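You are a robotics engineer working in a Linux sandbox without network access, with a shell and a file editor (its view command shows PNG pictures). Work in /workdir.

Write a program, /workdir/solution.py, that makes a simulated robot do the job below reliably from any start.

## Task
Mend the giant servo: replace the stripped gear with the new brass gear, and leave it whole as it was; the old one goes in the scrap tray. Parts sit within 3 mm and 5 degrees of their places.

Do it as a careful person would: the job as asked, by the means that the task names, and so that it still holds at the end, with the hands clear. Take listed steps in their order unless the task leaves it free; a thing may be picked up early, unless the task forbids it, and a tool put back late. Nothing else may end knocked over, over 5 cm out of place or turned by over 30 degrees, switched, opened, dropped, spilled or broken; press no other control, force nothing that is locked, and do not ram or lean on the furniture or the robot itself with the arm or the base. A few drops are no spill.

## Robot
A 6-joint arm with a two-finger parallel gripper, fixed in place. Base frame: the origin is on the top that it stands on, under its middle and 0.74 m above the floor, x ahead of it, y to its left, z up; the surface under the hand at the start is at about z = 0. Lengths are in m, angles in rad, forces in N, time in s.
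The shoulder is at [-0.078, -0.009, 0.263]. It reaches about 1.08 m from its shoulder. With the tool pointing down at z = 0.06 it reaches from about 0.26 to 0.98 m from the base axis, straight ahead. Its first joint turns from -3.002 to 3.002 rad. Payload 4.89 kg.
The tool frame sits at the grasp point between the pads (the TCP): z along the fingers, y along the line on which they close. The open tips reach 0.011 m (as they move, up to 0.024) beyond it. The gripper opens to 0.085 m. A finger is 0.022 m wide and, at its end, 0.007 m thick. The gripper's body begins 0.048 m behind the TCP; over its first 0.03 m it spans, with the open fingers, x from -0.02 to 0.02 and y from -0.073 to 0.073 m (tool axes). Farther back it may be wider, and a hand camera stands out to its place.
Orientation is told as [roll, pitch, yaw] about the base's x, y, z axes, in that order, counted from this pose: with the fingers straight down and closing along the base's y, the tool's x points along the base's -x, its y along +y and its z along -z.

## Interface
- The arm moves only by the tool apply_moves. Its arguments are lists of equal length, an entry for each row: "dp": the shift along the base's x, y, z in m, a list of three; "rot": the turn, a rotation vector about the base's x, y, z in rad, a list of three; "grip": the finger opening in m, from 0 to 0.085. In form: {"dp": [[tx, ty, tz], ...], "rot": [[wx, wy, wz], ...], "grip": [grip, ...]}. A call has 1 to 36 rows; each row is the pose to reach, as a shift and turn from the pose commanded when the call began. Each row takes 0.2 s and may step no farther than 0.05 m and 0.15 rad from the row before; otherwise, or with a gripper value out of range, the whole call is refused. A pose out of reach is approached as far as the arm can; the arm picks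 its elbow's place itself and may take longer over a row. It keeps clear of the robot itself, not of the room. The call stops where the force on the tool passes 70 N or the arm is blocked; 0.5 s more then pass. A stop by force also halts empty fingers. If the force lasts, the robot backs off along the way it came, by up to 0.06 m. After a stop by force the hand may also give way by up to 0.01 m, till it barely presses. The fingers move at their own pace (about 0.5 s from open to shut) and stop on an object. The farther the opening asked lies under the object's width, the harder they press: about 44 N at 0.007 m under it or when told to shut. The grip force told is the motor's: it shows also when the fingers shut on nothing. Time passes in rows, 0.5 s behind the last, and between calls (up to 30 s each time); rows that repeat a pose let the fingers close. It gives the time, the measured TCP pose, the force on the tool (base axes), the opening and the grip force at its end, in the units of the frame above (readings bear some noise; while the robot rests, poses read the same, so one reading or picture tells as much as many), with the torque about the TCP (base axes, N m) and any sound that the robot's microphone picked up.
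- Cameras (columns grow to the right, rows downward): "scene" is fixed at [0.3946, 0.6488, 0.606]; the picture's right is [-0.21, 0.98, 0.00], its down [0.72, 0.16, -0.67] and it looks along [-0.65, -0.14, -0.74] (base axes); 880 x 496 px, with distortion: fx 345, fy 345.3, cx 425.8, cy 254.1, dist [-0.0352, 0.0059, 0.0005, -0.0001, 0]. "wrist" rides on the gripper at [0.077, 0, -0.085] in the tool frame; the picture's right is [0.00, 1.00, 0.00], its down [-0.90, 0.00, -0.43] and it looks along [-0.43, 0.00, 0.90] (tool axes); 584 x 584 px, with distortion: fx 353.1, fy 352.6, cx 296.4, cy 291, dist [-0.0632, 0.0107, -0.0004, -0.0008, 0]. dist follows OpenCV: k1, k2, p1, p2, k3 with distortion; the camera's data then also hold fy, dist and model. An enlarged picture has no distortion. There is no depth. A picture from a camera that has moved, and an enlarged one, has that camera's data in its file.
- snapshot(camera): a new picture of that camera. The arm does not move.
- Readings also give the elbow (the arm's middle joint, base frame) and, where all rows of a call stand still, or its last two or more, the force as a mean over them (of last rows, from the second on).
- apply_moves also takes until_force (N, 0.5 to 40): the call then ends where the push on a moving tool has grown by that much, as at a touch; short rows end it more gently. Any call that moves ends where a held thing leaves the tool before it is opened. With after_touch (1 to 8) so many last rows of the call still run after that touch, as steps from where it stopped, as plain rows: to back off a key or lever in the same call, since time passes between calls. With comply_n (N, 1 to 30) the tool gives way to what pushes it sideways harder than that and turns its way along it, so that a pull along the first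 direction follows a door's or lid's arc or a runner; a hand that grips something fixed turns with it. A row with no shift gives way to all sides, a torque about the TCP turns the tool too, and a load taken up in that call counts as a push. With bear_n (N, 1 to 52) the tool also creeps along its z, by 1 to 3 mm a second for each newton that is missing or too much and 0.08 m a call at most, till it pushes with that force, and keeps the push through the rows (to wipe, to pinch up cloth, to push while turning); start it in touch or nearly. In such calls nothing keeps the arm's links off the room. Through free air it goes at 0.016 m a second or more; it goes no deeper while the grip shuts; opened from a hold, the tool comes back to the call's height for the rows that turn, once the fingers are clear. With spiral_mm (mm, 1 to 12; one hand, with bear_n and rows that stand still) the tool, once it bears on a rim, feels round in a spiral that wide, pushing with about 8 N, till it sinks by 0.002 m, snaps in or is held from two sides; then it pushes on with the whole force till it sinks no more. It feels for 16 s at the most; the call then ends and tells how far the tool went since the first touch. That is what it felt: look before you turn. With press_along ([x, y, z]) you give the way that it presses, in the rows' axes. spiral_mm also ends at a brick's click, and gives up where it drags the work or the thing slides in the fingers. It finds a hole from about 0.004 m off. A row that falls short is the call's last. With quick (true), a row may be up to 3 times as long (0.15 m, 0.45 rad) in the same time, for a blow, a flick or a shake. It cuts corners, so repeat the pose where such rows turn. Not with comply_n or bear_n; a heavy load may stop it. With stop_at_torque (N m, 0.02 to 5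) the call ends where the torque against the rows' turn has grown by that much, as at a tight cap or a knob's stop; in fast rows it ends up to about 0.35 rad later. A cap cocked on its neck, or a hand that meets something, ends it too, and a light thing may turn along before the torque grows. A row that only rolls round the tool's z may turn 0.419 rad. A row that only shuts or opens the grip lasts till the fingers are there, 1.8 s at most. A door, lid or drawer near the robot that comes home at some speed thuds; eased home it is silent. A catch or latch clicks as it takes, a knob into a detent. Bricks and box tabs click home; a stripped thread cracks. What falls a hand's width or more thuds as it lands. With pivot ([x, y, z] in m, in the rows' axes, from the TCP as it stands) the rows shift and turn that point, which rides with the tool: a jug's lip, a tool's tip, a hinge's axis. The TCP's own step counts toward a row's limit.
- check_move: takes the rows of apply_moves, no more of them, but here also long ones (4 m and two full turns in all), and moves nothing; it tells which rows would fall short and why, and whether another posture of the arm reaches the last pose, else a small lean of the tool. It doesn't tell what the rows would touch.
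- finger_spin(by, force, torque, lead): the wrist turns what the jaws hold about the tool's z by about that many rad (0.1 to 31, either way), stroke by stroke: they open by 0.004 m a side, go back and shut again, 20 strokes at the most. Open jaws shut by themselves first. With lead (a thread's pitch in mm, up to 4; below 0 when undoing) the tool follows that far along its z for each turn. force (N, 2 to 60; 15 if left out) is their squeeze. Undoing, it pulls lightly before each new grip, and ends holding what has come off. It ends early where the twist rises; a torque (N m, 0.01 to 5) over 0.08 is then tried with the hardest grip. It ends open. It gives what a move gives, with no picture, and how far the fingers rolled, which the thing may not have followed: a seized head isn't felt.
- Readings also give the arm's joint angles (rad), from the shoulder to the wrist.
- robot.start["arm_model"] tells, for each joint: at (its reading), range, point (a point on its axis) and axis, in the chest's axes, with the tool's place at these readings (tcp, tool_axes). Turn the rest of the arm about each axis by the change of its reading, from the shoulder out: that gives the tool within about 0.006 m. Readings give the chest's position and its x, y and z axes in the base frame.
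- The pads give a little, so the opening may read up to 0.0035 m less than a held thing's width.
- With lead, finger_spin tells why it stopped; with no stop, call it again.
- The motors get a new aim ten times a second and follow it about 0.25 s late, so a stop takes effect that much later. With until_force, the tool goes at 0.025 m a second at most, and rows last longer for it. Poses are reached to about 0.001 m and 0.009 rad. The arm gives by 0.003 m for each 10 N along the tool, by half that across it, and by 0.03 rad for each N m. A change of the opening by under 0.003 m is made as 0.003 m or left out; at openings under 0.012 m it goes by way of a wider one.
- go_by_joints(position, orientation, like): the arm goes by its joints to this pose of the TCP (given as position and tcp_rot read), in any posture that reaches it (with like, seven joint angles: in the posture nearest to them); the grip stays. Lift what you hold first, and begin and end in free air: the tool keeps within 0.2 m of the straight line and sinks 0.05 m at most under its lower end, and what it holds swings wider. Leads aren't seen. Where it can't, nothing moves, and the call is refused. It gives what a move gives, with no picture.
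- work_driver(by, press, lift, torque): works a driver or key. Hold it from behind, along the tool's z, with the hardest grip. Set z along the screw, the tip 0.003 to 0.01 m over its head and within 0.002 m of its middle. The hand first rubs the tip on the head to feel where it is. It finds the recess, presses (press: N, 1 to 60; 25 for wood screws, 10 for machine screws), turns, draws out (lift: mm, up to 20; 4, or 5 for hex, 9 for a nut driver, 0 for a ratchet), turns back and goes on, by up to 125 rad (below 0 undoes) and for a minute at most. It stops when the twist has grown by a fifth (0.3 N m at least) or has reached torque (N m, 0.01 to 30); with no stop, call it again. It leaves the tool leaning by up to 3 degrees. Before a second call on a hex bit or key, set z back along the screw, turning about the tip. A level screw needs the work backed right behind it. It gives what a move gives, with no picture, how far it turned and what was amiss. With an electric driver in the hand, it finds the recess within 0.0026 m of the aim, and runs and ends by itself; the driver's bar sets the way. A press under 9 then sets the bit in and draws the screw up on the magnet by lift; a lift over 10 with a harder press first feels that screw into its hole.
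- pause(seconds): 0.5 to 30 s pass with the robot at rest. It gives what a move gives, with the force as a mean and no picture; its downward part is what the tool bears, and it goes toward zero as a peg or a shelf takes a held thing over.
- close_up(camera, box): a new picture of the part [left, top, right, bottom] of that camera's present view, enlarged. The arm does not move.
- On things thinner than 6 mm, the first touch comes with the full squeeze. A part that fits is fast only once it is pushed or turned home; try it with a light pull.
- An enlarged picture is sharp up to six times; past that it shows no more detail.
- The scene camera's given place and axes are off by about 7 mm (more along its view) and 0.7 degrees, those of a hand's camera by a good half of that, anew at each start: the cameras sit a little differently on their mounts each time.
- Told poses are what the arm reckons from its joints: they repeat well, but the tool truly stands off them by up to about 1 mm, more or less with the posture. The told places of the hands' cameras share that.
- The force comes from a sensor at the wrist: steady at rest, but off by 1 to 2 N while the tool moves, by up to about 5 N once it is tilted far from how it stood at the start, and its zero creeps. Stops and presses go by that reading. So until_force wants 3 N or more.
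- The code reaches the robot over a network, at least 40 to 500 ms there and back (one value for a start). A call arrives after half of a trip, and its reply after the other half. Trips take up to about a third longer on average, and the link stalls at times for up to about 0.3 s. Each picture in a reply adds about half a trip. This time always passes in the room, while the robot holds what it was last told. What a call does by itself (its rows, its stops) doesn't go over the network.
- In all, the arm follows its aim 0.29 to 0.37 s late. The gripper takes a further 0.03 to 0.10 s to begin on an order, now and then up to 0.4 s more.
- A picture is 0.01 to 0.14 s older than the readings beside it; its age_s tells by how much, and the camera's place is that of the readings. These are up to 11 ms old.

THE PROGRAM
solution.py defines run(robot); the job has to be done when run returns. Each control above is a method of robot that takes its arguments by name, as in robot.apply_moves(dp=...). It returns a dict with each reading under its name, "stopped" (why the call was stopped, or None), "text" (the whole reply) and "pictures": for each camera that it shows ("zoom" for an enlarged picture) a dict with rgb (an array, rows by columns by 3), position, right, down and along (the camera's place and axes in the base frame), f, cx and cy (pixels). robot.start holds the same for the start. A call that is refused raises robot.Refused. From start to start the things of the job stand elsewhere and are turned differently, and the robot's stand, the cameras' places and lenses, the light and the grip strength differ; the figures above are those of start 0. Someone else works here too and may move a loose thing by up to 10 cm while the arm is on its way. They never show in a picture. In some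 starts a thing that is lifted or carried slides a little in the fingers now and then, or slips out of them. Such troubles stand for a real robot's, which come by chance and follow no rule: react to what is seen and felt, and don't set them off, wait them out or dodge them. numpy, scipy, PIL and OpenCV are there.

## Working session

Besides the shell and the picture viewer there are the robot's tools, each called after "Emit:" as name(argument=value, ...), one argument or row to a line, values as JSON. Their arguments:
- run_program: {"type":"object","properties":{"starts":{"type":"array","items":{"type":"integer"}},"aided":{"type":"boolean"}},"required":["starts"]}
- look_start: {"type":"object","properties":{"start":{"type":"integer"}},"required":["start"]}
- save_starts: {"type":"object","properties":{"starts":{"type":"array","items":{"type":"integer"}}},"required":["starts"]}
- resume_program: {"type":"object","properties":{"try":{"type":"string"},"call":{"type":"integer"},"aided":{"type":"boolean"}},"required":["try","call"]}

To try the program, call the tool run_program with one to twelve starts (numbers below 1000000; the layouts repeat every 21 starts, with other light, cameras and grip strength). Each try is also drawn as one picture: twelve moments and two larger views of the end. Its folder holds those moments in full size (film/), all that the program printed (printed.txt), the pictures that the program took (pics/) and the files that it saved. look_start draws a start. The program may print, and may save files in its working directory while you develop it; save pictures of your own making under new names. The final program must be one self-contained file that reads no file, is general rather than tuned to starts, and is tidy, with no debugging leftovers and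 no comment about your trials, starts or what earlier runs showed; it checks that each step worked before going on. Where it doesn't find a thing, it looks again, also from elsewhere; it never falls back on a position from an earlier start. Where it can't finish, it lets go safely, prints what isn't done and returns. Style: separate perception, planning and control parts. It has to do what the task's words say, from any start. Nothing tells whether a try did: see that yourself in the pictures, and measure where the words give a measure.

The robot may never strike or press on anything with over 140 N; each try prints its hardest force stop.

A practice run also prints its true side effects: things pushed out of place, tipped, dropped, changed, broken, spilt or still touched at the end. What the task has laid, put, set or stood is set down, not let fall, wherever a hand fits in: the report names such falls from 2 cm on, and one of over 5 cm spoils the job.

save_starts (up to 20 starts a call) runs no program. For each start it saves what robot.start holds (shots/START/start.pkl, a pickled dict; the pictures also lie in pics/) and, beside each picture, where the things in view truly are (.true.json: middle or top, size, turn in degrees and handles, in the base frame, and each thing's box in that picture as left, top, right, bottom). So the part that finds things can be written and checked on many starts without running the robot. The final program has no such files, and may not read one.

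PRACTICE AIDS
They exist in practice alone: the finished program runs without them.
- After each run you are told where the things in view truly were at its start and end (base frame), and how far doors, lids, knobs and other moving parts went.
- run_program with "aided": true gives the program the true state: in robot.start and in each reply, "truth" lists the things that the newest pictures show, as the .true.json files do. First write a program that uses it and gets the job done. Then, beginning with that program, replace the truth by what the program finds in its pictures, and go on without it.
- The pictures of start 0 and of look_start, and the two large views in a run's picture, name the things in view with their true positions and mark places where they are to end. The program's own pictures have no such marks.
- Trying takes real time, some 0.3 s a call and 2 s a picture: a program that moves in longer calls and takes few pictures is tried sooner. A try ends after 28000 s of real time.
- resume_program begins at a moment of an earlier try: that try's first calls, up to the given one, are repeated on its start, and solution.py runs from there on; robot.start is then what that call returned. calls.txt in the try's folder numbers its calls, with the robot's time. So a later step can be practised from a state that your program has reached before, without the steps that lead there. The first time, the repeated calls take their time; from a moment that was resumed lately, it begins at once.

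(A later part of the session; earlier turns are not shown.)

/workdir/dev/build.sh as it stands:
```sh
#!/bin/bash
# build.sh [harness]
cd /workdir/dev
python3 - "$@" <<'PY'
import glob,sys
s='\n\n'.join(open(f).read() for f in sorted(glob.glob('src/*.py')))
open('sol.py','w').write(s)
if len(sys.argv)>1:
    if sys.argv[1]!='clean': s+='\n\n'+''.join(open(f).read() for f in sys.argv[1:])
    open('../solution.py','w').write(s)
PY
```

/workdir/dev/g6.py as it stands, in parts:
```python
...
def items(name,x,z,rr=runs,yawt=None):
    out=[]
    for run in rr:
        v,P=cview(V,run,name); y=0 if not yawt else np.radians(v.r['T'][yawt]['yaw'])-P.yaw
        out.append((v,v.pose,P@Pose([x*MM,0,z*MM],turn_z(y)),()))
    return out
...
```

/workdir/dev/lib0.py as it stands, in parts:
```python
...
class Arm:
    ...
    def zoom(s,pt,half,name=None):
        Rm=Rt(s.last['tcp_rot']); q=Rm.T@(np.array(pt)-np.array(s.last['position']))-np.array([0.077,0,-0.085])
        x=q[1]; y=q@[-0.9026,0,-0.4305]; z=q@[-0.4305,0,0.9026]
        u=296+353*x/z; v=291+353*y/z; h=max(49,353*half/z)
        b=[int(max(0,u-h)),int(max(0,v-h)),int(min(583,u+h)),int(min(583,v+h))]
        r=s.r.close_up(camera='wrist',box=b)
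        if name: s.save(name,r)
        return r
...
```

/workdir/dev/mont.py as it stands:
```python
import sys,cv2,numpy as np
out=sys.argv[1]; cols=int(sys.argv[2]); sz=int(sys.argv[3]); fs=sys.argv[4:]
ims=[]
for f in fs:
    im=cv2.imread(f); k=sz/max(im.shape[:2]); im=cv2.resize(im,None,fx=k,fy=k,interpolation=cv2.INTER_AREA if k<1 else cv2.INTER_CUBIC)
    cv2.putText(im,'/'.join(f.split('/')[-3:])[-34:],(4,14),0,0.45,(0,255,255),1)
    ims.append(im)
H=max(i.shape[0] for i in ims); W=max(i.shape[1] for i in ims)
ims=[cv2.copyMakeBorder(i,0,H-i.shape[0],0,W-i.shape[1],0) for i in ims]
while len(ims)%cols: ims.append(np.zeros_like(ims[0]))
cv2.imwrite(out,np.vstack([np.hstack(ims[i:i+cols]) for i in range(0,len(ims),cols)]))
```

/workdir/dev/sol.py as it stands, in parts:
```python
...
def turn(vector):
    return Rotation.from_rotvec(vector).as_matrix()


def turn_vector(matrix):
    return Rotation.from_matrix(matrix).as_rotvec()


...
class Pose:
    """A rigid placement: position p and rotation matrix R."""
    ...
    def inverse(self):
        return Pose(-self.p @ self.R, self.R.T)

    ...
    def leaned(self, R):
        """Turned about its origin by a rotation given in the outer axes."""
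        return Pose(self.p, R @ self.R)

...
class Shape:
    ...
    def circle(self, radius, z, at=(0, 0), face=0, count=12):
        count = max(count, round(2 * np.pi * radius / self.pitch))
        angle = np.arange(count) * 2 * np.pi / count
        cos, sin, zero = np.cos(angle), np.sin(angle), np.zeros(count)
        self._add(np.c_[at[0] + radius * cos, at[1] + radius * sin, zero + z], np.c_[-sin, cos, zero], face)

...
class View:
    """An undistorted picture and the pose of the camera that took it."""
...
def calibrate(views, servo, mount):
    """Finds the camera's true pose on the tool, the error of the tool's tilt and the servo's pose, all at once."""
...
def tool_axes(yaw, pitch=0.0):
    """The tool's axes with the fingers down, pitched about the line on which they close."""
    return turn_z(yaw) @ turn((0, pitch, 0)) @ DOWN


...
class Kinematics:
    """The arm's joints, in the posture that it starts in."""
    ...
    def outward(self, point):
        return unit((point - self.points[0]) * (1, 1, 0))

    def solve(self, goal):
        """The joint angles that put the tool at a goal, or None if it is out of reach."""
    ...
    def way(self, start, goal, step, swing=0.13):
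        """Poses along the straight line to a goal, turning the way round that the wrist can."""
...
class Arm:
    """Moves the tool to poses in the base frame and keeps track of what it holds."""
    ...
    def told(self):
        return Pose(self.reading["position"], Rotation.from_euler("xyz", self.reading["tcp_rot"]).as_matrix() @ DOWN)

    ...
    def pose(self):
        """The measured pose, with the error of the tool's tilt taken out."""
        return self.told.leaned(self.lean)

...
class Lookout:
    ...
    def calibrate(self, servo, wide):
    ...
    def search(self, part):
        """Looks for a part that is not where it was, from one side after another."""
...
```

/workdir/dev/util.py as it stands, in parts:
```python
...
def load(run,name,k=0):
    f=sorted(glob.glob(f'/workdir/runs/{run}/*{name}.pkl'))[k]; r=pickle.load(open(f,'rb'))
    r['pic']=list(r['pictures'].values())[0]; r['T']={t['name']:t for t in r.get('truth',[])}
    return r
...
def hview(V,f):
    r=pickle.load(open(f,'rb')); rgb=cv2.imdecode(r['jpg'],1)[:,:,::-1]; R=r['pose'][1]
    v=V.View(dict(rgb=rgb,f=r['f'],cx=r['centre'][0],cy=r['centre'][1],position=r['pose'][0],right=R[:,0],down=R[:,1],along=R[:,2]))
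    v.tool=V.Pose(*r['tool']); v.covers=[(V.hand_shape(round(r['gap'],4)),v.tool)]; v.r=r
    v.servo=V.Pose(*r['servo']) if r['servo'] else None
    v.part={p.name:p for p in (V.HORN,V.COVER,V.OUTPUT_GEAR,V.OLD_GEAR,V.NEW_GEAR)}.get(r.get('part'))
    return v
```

Emit:
run_program(
  starts=[107,111],
  aided=true,
)

```text
start 107: the program ran to its end; ended at 344 s after 214 calls; force stops 0; side effects: none; picture: runs/015_start107/film.png
truly, at the start (base frame, m): new brass gear middle [0.777, -0.653, -0.054], turned 177.0 degrees; gear cover middle [0.693, -0.57, 0.003], turned -90.0 degrees; horn disc middle [0.693, -0.593, 0.021], turned -90.0 degrees; scrap tray top [0.595, -0.714, -0.056], turned -127.0 degrees
truly, at the end (base frame, m): gear cover middle [0.693, -0.57, 0.003], turned -90.0 degrees; horn disc middle [0.693, -0.593, 0.021], turned -91.0 degrees; stripped gear middle [0.595, -0.713, -0.05], turned -90.0 degrees; scrap tray top [0.595, -0.714, -0.056], turned -127.0 degrees; scrap tray middle [0.595, -0.714, -0.049], turned -127.0 degrees; servo leaflet middle [0.969, -0.61, 0.073], turned -103.0 degrees; rover aerial middle [0.745, -0.877, -0.016], turned -90.0 degrees; aerial block middle [0.745, -0.877, -0.053], turned -90.0 degrees; rover receiver middle [0.673, -0.883, -0.052], turned -100.0 degrees; rover wheel middle [0.69, -0.955, -0.028], turned 113.0 degrees
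The servo is mended and the stripped gear is in the scrap tray.
t 344.1 pics 56 cpu 36

start 111: the program ran to its end; ended at 2 s after 1 calls; force stops 0; side effects: none; picture: runs/015_start111/film.png
truly, at the start (base frame, m): new brass gear middle [0.698, -0.472, -0.054], turned 41.0 degrees; gear cover middle [0.693, -0.57, 0.003], turned -90.0 degrees; horn disc middle [0.693, -0.593, 0.021], turned -90.0 degrees; scrap tray top [0.572, -0.713, -0.056], turned -75.0 degrees
truly, at the end (base frame, m): new brass gear middle [0.698, -0.472, -0.054], turned 41.0 degrees; gear cover middle [0.693, -0.57, 0.003], turned -90.0 degrees; horn disc middle [0.693, -0.593, 0.021], turned -90.0 degrees; scrap tray top [0.572, -0.713, -0.056], turned -75.0 degrees
Stopped, since the arm did not get there (out of reach). Not done: take off the horn disc; take off the gear cover; take out the output gear; put the stripped gear in the scrap tray; fit the brass gear; put back the output gear; put back the gear cover; put back the horn disc; see that the stripped gear is still in the tray.
t 1.6 pics 0 cpu 1
```

```bash
cd /workdir; grep -h -e SHORT -e ' cal ' runs/014_start*/log.txt; ls runs/014_start107/*cal*
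```

```text
grep: runs/014_start*/log.txt: No such file or directory
ls: cannot access 'runs/014_start107/*cal*': No such file or directory
```

```bash
cd /workdir; grep -h -e SHORT -e ' cal ' -e 'servo met' runs/015_start*/log.txt; ls runs/015_start107/*cal*.pkl; cd runs/015_start107; python3 ../../dev/mont.py /tmp/m.png 3 520 $(ls *cal*.jpg | head -6)
```

```text
   2.7 servo met 0.50 [ 660.74 -508.2   -19.56] -90
   2.7 servo met 0.21 [ 893.81 -750.51  -96.29] 94
   2.7 servo met 0.36 [ 919.64 -602.87  -23.94] 111
   2.7 servo met 0.32 [ 1227.17 -1263.52   -99.27] 137
   9.8 servo met 0.85 [ 693.67 -569.79  -58.39] -90
  29.0 cal 5 met 0.73 mount [1.65 1.91 2.46] lean [-0.19  0.26  0.  ] servo [ 693.43 -570.79  -61.14] -90.6 off [ 0.43 -0.78 -1.14]
 299.1 SHORT time_s: 299.1 ; position: [0.6935, -0.5703, 0.0188] ; tcp_rot: [0.009, 0.004, -1.574] ; force: [-8.0, 9.7, 28.1] ; torque: [0.12, 0.22, 0.03] ; finger_gap: 0.0381 ; grip_force: 39.6 ; joint angles: [-0.894, 1.159, 0.0, 0.869, 2.028, 1.562, 0.681] ; elbow: [0.3101, -0.299, 0.433] ; joints allow a turn about the tool's z of: [2.269, -3.665] ; chest position: [-0.0001, 0.0002, 0.2629] ; chest axes: [[1.0, 0.0, 0.0006], [0.0, 1.0, -0.0005], [-0.0006, 0.0005, 1.0]] ; heard: snap
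   1.6 SHORT time_s: 1.6 ; position: [0.0623, -0.4266, 0.3642] ; tcp_rot: [-0.002, 0.002, -0.002] ; force: [-0.2, -0.1, -0.5] ; torque: [0.01, -0.04, 0.0] ; finger_gap: 0.0851 ; grip_force: 0.0 ; joint angles: [-1.885, -0.19, 0.0, 1.951, 1.765, 1.571, -1.883] ; elbow: [0.0909, 0.0739, 0.6801] ; out of reach, approached as far as the arm can: row 4 (row 4: the arm would meet the robot's body; short by 0.016 m and 0.0 rad) ; joints allow a turn about the tool's z of: [0.0, -1.047] ; chest position: [0.0002, -0.0002, 0.2629] ; chest axes: [[1.0, 0.0, 0.0], [0.0, 1.0, 0.0], [0.0, 0.0, 1.0]]
runs/015_start107/007_cal0.pkl
runs/015_start107/007_cal1.pkl
runs/015_start107/007_cal2.pkl
runs/015_start107/007_cal3.pkl
runs/015_start107/007_cal4.pkl
```

View /tmp/m.png

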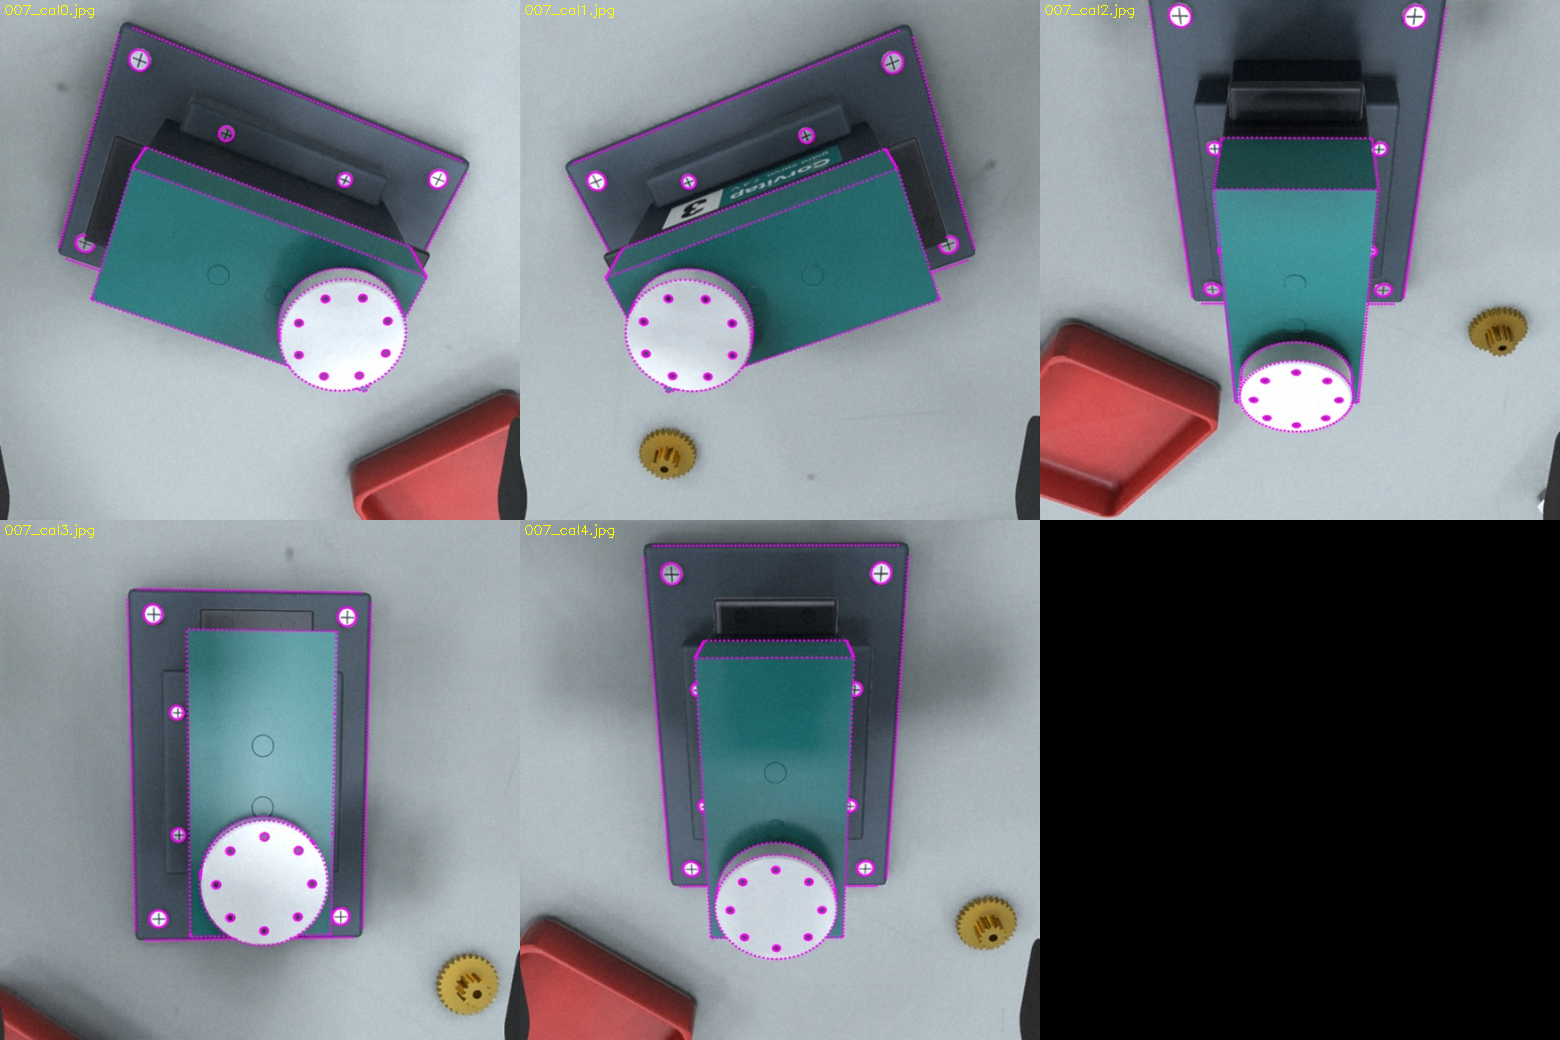

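```bash
cd /workdir/dev; cat > probe.py <<'EOF'

import pickle
def run(robot):
    arm=Arm(robot); k=arm.kinematics; k.low=k.low-0.15; k.high=k.high+0.15
    rng=np.random.default_rng(0); out=[]
    a=k.outward(arm.told.p); ang=np.arctan2(a[1],a[0])
    for i in range(900):
        r=rng.uniform(0.3,0.95); b=ang+rng.uniform(-0.5,0.5)
        lean=rng.uniform(0,2*np.pi); tilt=rng.choice([0,rng.uniform(0,0.95)],p=[0.3,0.7])
        g=Pose((r*np.cos(b),r*np.sin(b),rng.uniform(-0.05,0.42)),turn(np.array([np.cos(lean),np.sin(lean),0])*tilt)@tool_axes(rng.uniform(-np.pi,np.pi)))
        q=k.solve(g)
        if q is None: continue
        s=arm.told; way=k.way(s,g,0.1,0.5)
        try: rep=robot.check_move(dp=[(p.p-s.p).tolist() for p in way],rot=[turn_vector(p.R@s.R.T).tolist() for p in way],grip=[0.085]*len(way))
        except robot.Refused as e: print('refused',e); continue
        if len(out)<3: print({a:b for a,b in rep.items() if a!='truth'})
        out.append(([k.solve(p) for p in way],[(p.p,p.R) for p in way],rep['text']))
    pickle.dump(out,open('probe.pkl','wb'))
EOF
./build.sh probe.py; python3 - <<'EOF'
import json,numpy as np,sol as V,pickle,re
np.set_printoptions(precision=2,suppress=True)
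for run,names,ps in (('013_start107',('009','012','014','017','019'),[[0.6933, -0.5693, 0.0957],[0.6931, -0.5694, 0.0957],[0.6928, -0.5311, 0.0961],[0.6861, -0.6007, 0.0954],[0.6931, -0.5693, 0.0956]]),):
    s=pickle.load(open('../shots/107/start.pkl','rb'))
    for n,p in zip(names,ps):
        j=json.load(open(f'../runs/{run}/pics/{n}_zoom.json')); R=np.array([j['right'],j['down'],j['along']]).T
        print(n,j.get('age_s'),(R.T@(np.array(p)-j['position']))*1e3, j['right'],j['along'])
print(j)
EOF
```

```text
009 0.033 [  0.93  33.13 109.22] [0.3622, -0.9321, 0.0028] [-0.4016, -0.1587, -0.902]
012 0.033 [ -0.42  33.8  109.43] [0.3657, 0.9307, -0.0035] [0.4008, -0.1609, -0.9019]
014 0.039 [  0.17  33.42 109.79] [1.0, 0.0027, 0.0029] [0.0039, -0.7154, -0.6987]
017 0.026 [  0.32  33.47 109.41] [0.9978, 0.0042, 0.0658] [0.0656, -0.1557, -0.9857]
019 0.025 [  0.32  33.89 109.68] [1.0, -0.0042, 0.0024] [0.0003, -0.4317, -0.9021]
{'position': [0.6929, -0.4914, 0.1799], 'right': [1.0, -0.0042, 0.0024], 'down': [-0.0048, -0.9021, 0.4316], 'along': [0.0003, -0.4317, -0.9021], 'f': 777.7, 'cx': 297.0, 'cy': 339.7, 'age_s': 0.025}
```

Emit:
run_program(
  starts=[111],
  aided=true,
)

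```text
start 111: the program ran to its end; ended at 176 s after 773 calls; force stops 0; side effects: none; picture: runs/016_start111/film.png
truly, at the start (base frame, m): new brass gear middle [0.698, -0.472, -0.054], turned 41.0 degrees; gear cover middle [0.693, -0.57, 0.003], turned -90.0 degrees; horn disc middle [0.693, -0.593, 0.021], turned -90.0 degrees; scrap tray top [0.572, -0.713, -0.056], turned -75.0 degrees
truly, at the end (base frame, m): new brass gear middle [0.698, -0.472, -0.054], turned 41.0 degrees; gear cover middle [0.693, -0.57, 0.003], turned -90.0 degrees; horn disc middle [0.693, -0.593, 0.021], turned -90.0 degrees; scrap tray top [0.572, -0.713, -0.056], turned -75.0 degrees
{'stopped': None, 'text': "would fall short: row 2, 3, 4 (row 2: the arm would meet the robot's body; short by 0.004 m and 0.0 rad; no clear posture reaches the last pose from here; it does with the tool turned by [0.209, 0.157, 0.0] rad about the base axes)", 'would fall short': "row 2, 3, 4 (row 2: the arm would meet the robot's body; short by 0.004 m and 0.0 rad; no clear posture reaches the last pose from here; it does with the tool turned by [0.209, 0.157, 0.0] rad about the base axes)", 'pictures': {}}
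{'stopped': None, 'text': 'every row is in reach', 'every row is in reach': '', 'pictures': {}}
{'stopped': None, 'text': "would fall short: row 2, 3, 4, 5, 6 (row 2: the arm would meet the robot's body; short by 0.017 m and 0.122 rad; another posture of the arm reaches the last pose)", 'would fall short': "row 2, 3, 4, 5, 6 (row 2: the arm would meet the robot's body; short by 0.017 m and 0.122 rad; another posture of the arm reaches the last pose)", 'pictures': {}}
```

```bash
cd /workdir/dev; cat > t9.py <<'EOF'
import pickle,re,numpy as np,sol as V,cv2,collections
np.set_printoptions(precision=3,suppress=True,linewidth=160)
D=pickle.load(open('../runs/016_start111/probe.pkl','rb'))
k=V.Kinematics(pickle.load(open('../shots/111/start.pkl','rb')))
good=[];bad=[];why=collections.Counter()
for qs,ps,t in D:
    m=re.search(r'\(row (\d+): ([^;]*);',t)
    n=int(m.group(1))-1 if m else len(qs)
    good+=[q for q in qs[:n] if q is not None]
    if m:
        why[m.group(2),qs[n] is None]+=1
        if qs[n] is not None and 'body' in m.group(2): bad.append(qs[n])
good=np.array(good);bad=np.array(bad);print(len(good),len(bad),why)
im=np.full((700,1500,3),255,np.uint8)
for Q,c in ((good,(0,160,0)),(bad,(0,0,255))):
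    for q in Q:
        cv2.circle(im,(int(370+q[5]*110),int(650-q[3]*170)),2,c,-1)
        cv2.circle(im,(int(900+(q[4]-0.3)*220),int(650-q[3]*170)),2,c,-1)
for v in (0,1,2,3): cv2.putText(im,'q4=%d'%v,(0,650-v*170),0,0.5,(0,0,0))
for v in (-3,-2,-1,0,1,2,3): cv2.putText(im,'%d'%v,(370+v*110,690),0,0.5,(0,0,0))
cv2.imwrite('/tmp/m.png',im)
pickle.dump((good,bad),open('/tmp/gb.pkl','wb'))
EOF
python3 t9.py
```

```text
2117 429 Counter({("the arm would meet the robot's body", False): 429, ('joint 6 at its end (1 is at the shoulder)', False): 72})
```

View /tmp/m.png

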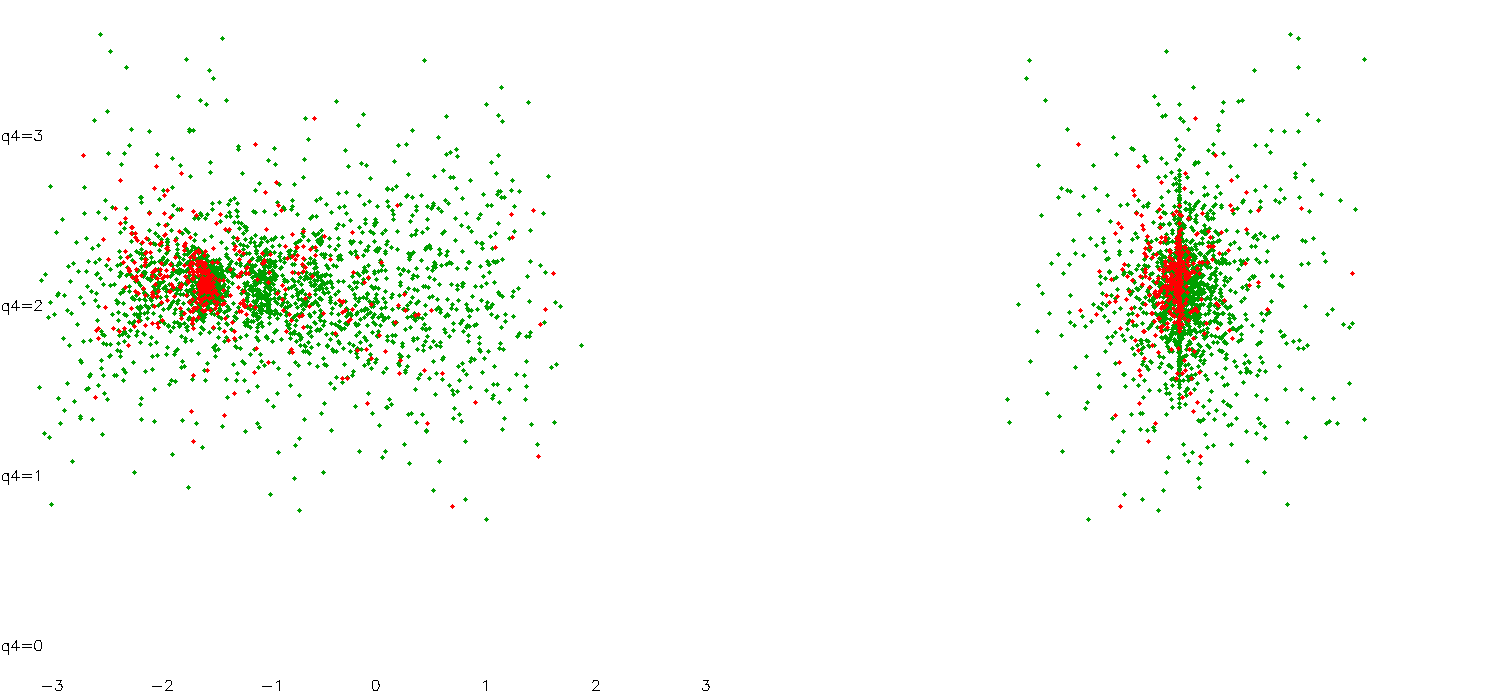

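```bash
cd /workdir/dev; cat > t10.py <<'EOF'
import pickle,numpy as np,sol as V,cv2,glob
np.set_printoptions(precision=3,suppress=True,linewidth=160)
s=pickle.load(open('../shots/111/start.pkl','rb')); k=V.Kinematics(s); good,bad=pickle.load(open('/tmp/gb.pkl','rb'))
cam=np.array(s['pictures']['scene']['position']); print(cam)
def pts(q):
    f=V.Pose();P=[]
    for p,R in zip(k.points,V.turn(k.axes*(q-k.at)[:,None])):
        P.append(f(p)); f=f@V.Pose(p-R@p,R)
    return np.array(P+[(f@k.home).p])
im=np.full((1000,1500,3),255,np.uint8)
for Q,c in ((good,(0,160,0)),(bad,(0,0,255))):
    for q in Q:
        P=pts(q)
        for j,ox in ((6,0),(4,500),(3,1000)):
            cv2.circle(im,(int(ox+250+P[j][0]*450),int(20-P[j][1]*450)),2,c,-1)
            cv2.circle(im,(int(ox+20-P[j][1]*450),int(920-P[j][2]*450)),2,c,-1)
for ox in (0,500,1000):
    cv2.circle(im,(int(ox+250+cam[0]*450),int(20-cam[1]*450)),8,(255,0,0),2); cv2.circle(im,(int(ox+20-cam[1]*450),int(920-cam[2]*450)),8,(255,0,0),2)
cv2.imwrite('/tmp/m.png',im)
for d in sorted(glob.glob('../shots/*/start.pkl'),key=lambda f:int(f.split('/')[2])):
    s=pickle.load(open(d,'rb')); print(d.split('/')[2],np.array(s['pictures']['scene']['position']),end=' | ')
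EOF
python3 t10.py
```

```text
[0.223 0.493 0.549]
0 [0.395 0.649 0.606] | 1 [ 0.055 -0.497  0.607] | 2 [ 0.226 -0.65   0.546] | 3 [ 0.399 -0.648  0.704] | 4 [0.396 0.643 0.549] | 5 [ 0.405 -0.647  0.766] | 6 [ 0.225 -0.496  0.547] | 7 [0.219 0.494 0.706] | 8 [ 0.056 -0.647  0.708] | 9 [0.405 0.643 0.552] | 10 [0.396 0.493 0.549] | 11 [0.402 0.649 0.604] | 12 [ 0.405 -0.648  0.706] | 13 [0.054 0.649 0.765] | 14 [0.226 0.497 0.548] | 15 [0.396 0.651 0.765] | 16 [ 0.397 -0.647  0.605] | 17 [0.05  0.498 0.704] | 18 [ 0.399 -0.5    0.764] | 19 [ 0.399 -0.645  0.605] | 107 [0.224 0.494 0.549] | 111 [0.223 0.493 0.549] | 
```

View /tmp/m.png

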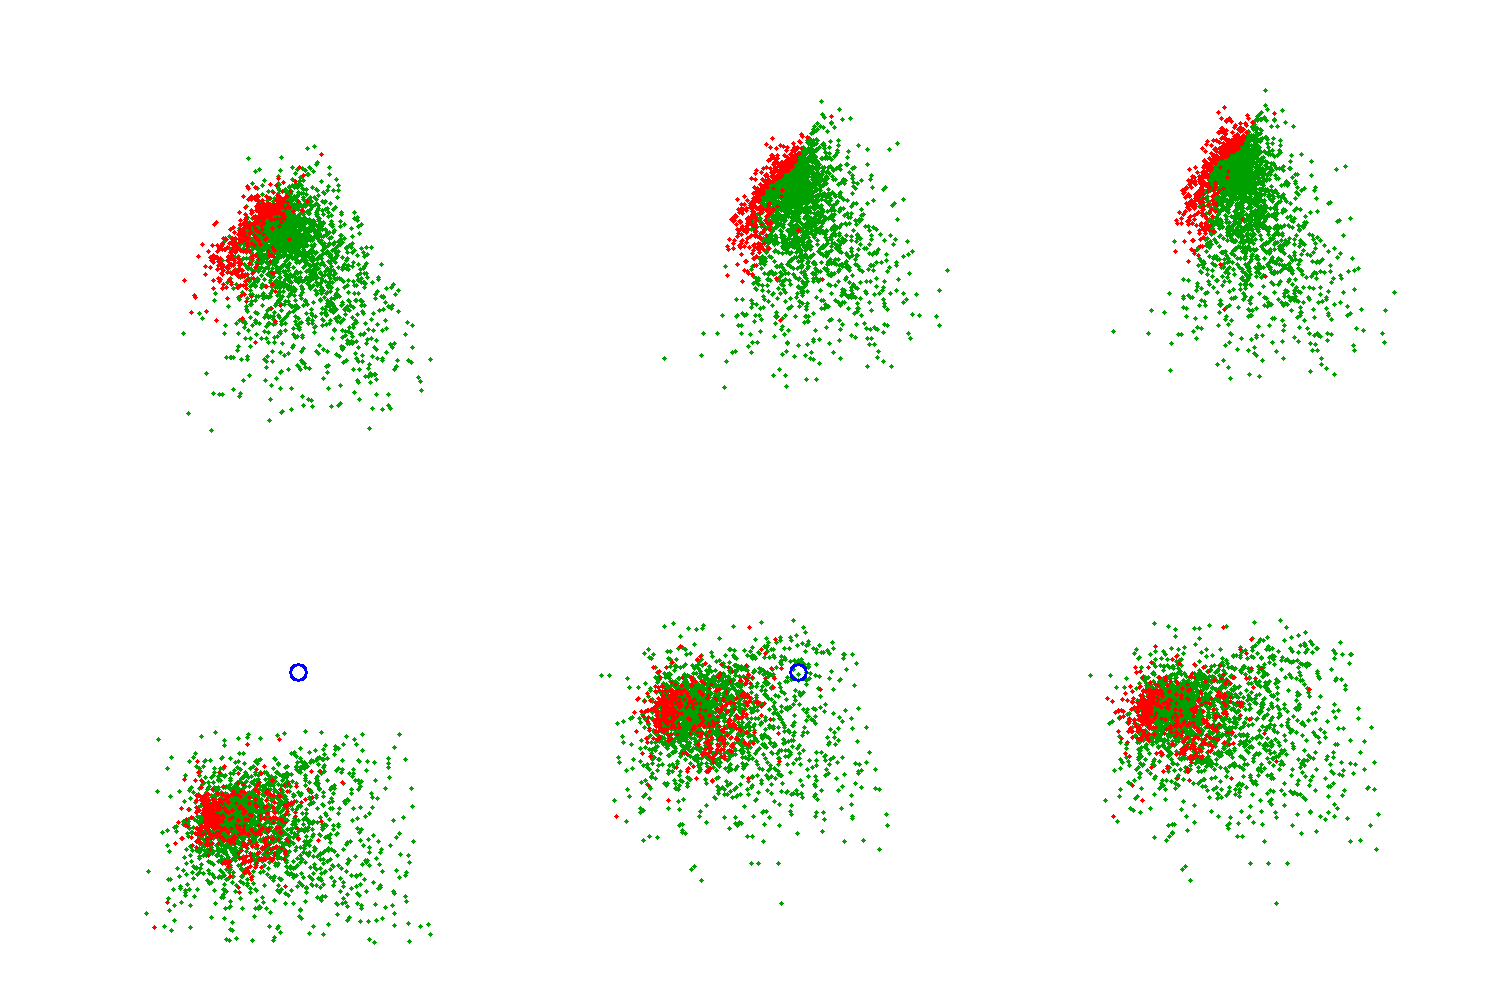

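View /workdir/runs/016_start111/film.png

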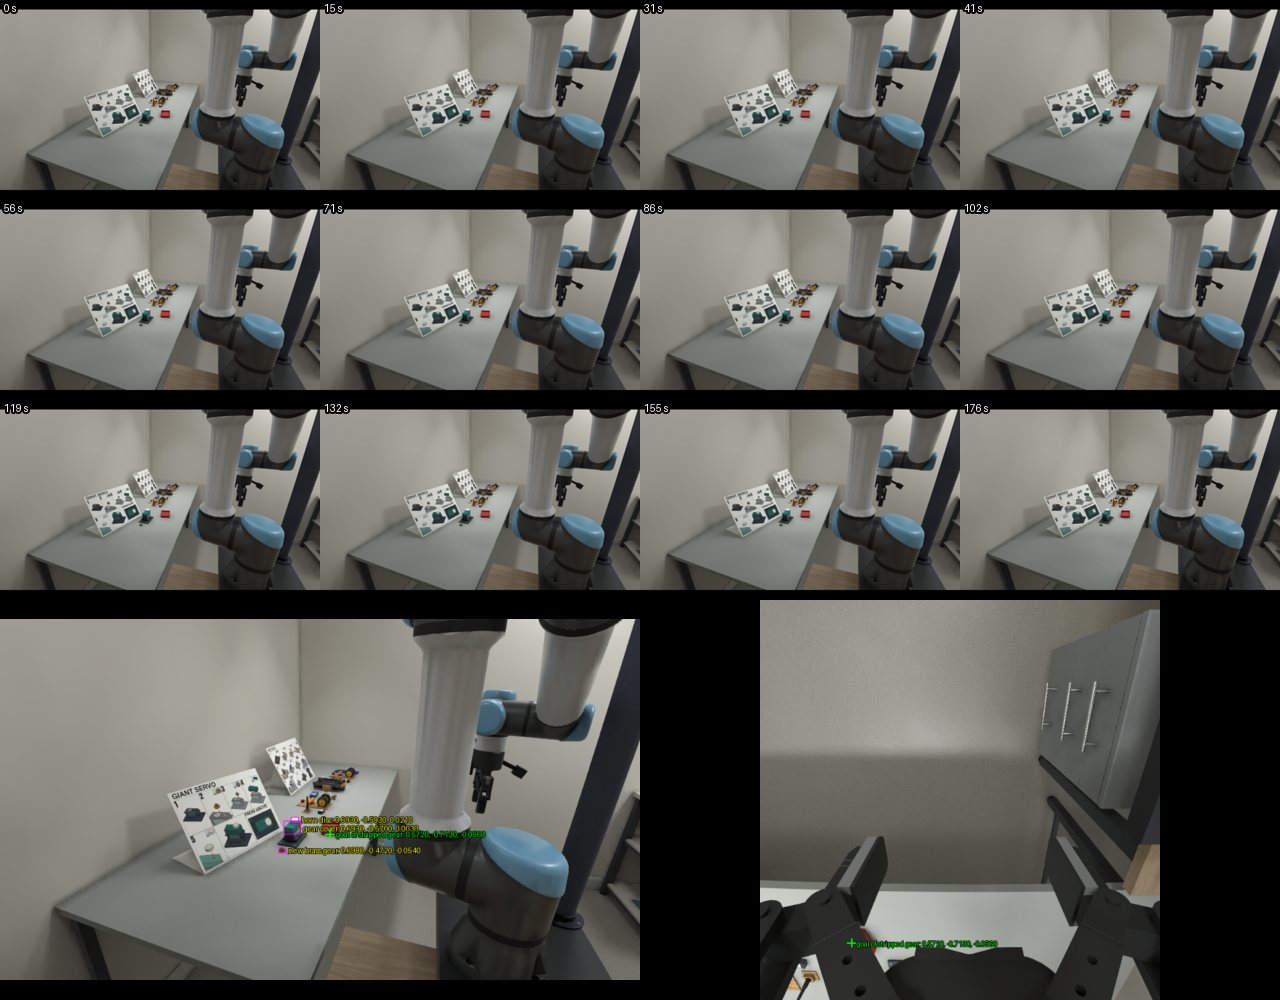

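```bash
cd /workdir/dev; cat > t11.py <<'EOF'
import pickle,numpy as np,sol as V,json,glob,re,sys,os
np.set_printoptions(precision=2,suppress=True,linewidth=160)
for run in sys.argv[1:]:
    js=[f for f in sorted(glob.glob(f'../runs/{run}/pics/*.json')) if not os.path.basename(f).startswith('000') and 'true' not in f]
    T=[];C=[];N=[]
    for n,f in enumerate(js,1):
        p=[g for g in sorted(glob.glob(f'../runs/{run}/{n:03d}_*.pkl')) if 'rest' in g or 'held' in g]
        if not p: continue
        r=pickle.load(open(p[0],'rb')); j=json.load(open(f))
        T.append(V.Pose(*r['tool'])); C.append(V.Pose(j['position'],V.Rotation.from_matrix(np.array([j['right'],j['down'],j['along']]).T).as_matrix())); N.append(n)
    def res(x):
        m=V.Pose(x[3:6],V.turn(x[6:9])@(T[0].R.T@C[0].R)); o=[]
        for t,c in zip(T,C):
            q=t.leaned(V.turn([x[9],x[10],0]))@m; o.append(np.r_[(c.p-q.p-x[:3])*1e3,V.turn_vector(c.R@q.R.T)*1e3])
        return np.array(o)
    x=V.least_squares(lambda x:np.r_[res(x).ravel(),x[2]*100,x[9:]*10],np.zeros(11),loss='soft_l1',f_scale=0.2).x; r=res(x)
    print(run,len(T),'sd',r.std(0),'max',np.abs(r).max(0))
EOF
python3 t11.py 015_start107 012_start3 012_start8 012_start14 012_start15 012_start16 011_start26 012_start17
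```

```text
015_start107 35 sd [0.19 0.16 0.18 0.74 0.63 0.52] max [0.53 0.31 0.47 1.43 1.14 1.45]
012_start3 31 sd [0.18 0.15 0.16 0.74 0.58 0.36] max [0.47 0.33 0.44 1.49 1.64 0.86]
012_start8 34 sd [0.17 0.16 0.18 0.49 0.59 0.63] max [0.47 0.31 0.38 1.38 1.84 1.64]
012_start14 55 sd [0.17 0.13 0.15 0.97 0.59 0.41] max [0.5  0.44 0.42 1.84 1.78 1.74]
012_start15 34 sd [0.17 0.17 0.13 0.63 0.47 0.78] max [0.35 0.44 0.28 1.37 1.39 1.45]
012_start16 32 sd [0.22 0.22 0.2  0.71 0.55 0.77] max [0.75 0.85 0.45 1.91 1.36 1.98]
011_start26 35 sd [0.17 0.21 0.13 0.73 0.43 0.61] max [0.37 0.43 0.34 2.17 1.37 1.47]
012_start17 65 sd [0.11 0.15 0.1  0.32 0.56 0.65] max [0.4  0.5  0.38 1.34 1.75 1.67]
```

```bash
cd /workdir/dev; cat > t12.py <<'EOF'
import pickle,numpy as np,sol as V,json,glob,cv2
from util import hview
np.set_printoptions(precision=2,suppress=True,linewidth=160)
r=pickle.load(open('../runs/015_start107/007_cal0.pkl','rb')); mount=V.Pose(*r['mount']); guess=V.Pose(*r['guess'])
adj=V.adjust
def a2(*a,**k):
    x,m=adj(*a,**k)
    if len(m)>1: print('   met',np.array(m))
    return x,m
V.adjust=a2
def show(r): print('%.2f'%r[3],(mount.inverse()@r[0]).p*1e3,V.turn_vector((mount.inverse()@r[0]).R)/V.DEG,V.turn_vector(r[1])/V.DEG,r[2].p*1e3,r[2].yaw/V.DEG)
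vs=[hview(V,f) for f in sorted(glob.glob('../runs/015_start107/007_cal*.pkl'))]
for v in vs: v.pose=v.tool@mount
show(V.calibrate(vs,guess,mount))
for run in ('015_start107','013_start107'):
    fs=sorted(glob.glob(f'../runs/{run}/pics/*zoom.json'))[1:6]; ws=[]
    for f,v in zip(fs,vs):
        j=json.load(open(f)); j['rgb']=cv2.imread(f[:-4]+'png')[:,:,::-1]; w=V.View(j); w.covers=[]; ws.append(w)
    if run[2]=='5': c=np.mean([w.pose.p-(v.tool@mount).p for w,v in zip(ws,vs)],0); print('c',np.array([w.pose.p-(v.tool@mount).p for w,v in zip(ws,vs)])*1e3)
    for w in ws: w.tool=w.pose@mount.inverse(); 
    show(V.calibrate(ws,guess,mount))
EOF
python3 t12.py
```

```text
   met [0.8  0.88 0.73 0.85 0.85]
0.73 [1.65 1.91 2.46] [ 0.25 -0.12  0.68] [-0.19  0.26  0.  ] [ 693.43 -570.79  -61.14] -90.63493380850403
c [[-0.57  1.43 -0.19]
 [-0.61  0.12 -0.11]
 [-0.73  0.91 -0.18]
 [-0.78  0.57 -0.21]
 [-0.78  0.89 -0.24]]
   met [0.77 0.87 0.89 0.81 0.9 ]
0.77 [2.04 2.08 2.72] [ 0.37 -0.04  0.15] [-0.04  0.16  0.  ] [ 693.27 -570.09  -61.51] -90.1734669859222
   met [0.76 0.88 0.8  0.66 0.84]
0.66 [2.79 2.84 1.88] [ 0.49 -0.3   0.13] [ 0.09 -0.06  0.  ] [ 693.58 -569.75  -60.56] -90.24590716818804
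```

```bash
cd /workdir/runs; python3 ../dev/mont.py /tmp/m.png 5 320 013_start100/*data.jpg 013_start103/*data.jpg 013_start105/*data.jpg 013_start106/*data.jpg 013_start110/*data.jpg; ls 013*/*data.jpg | wc -l
```

```text
25
```

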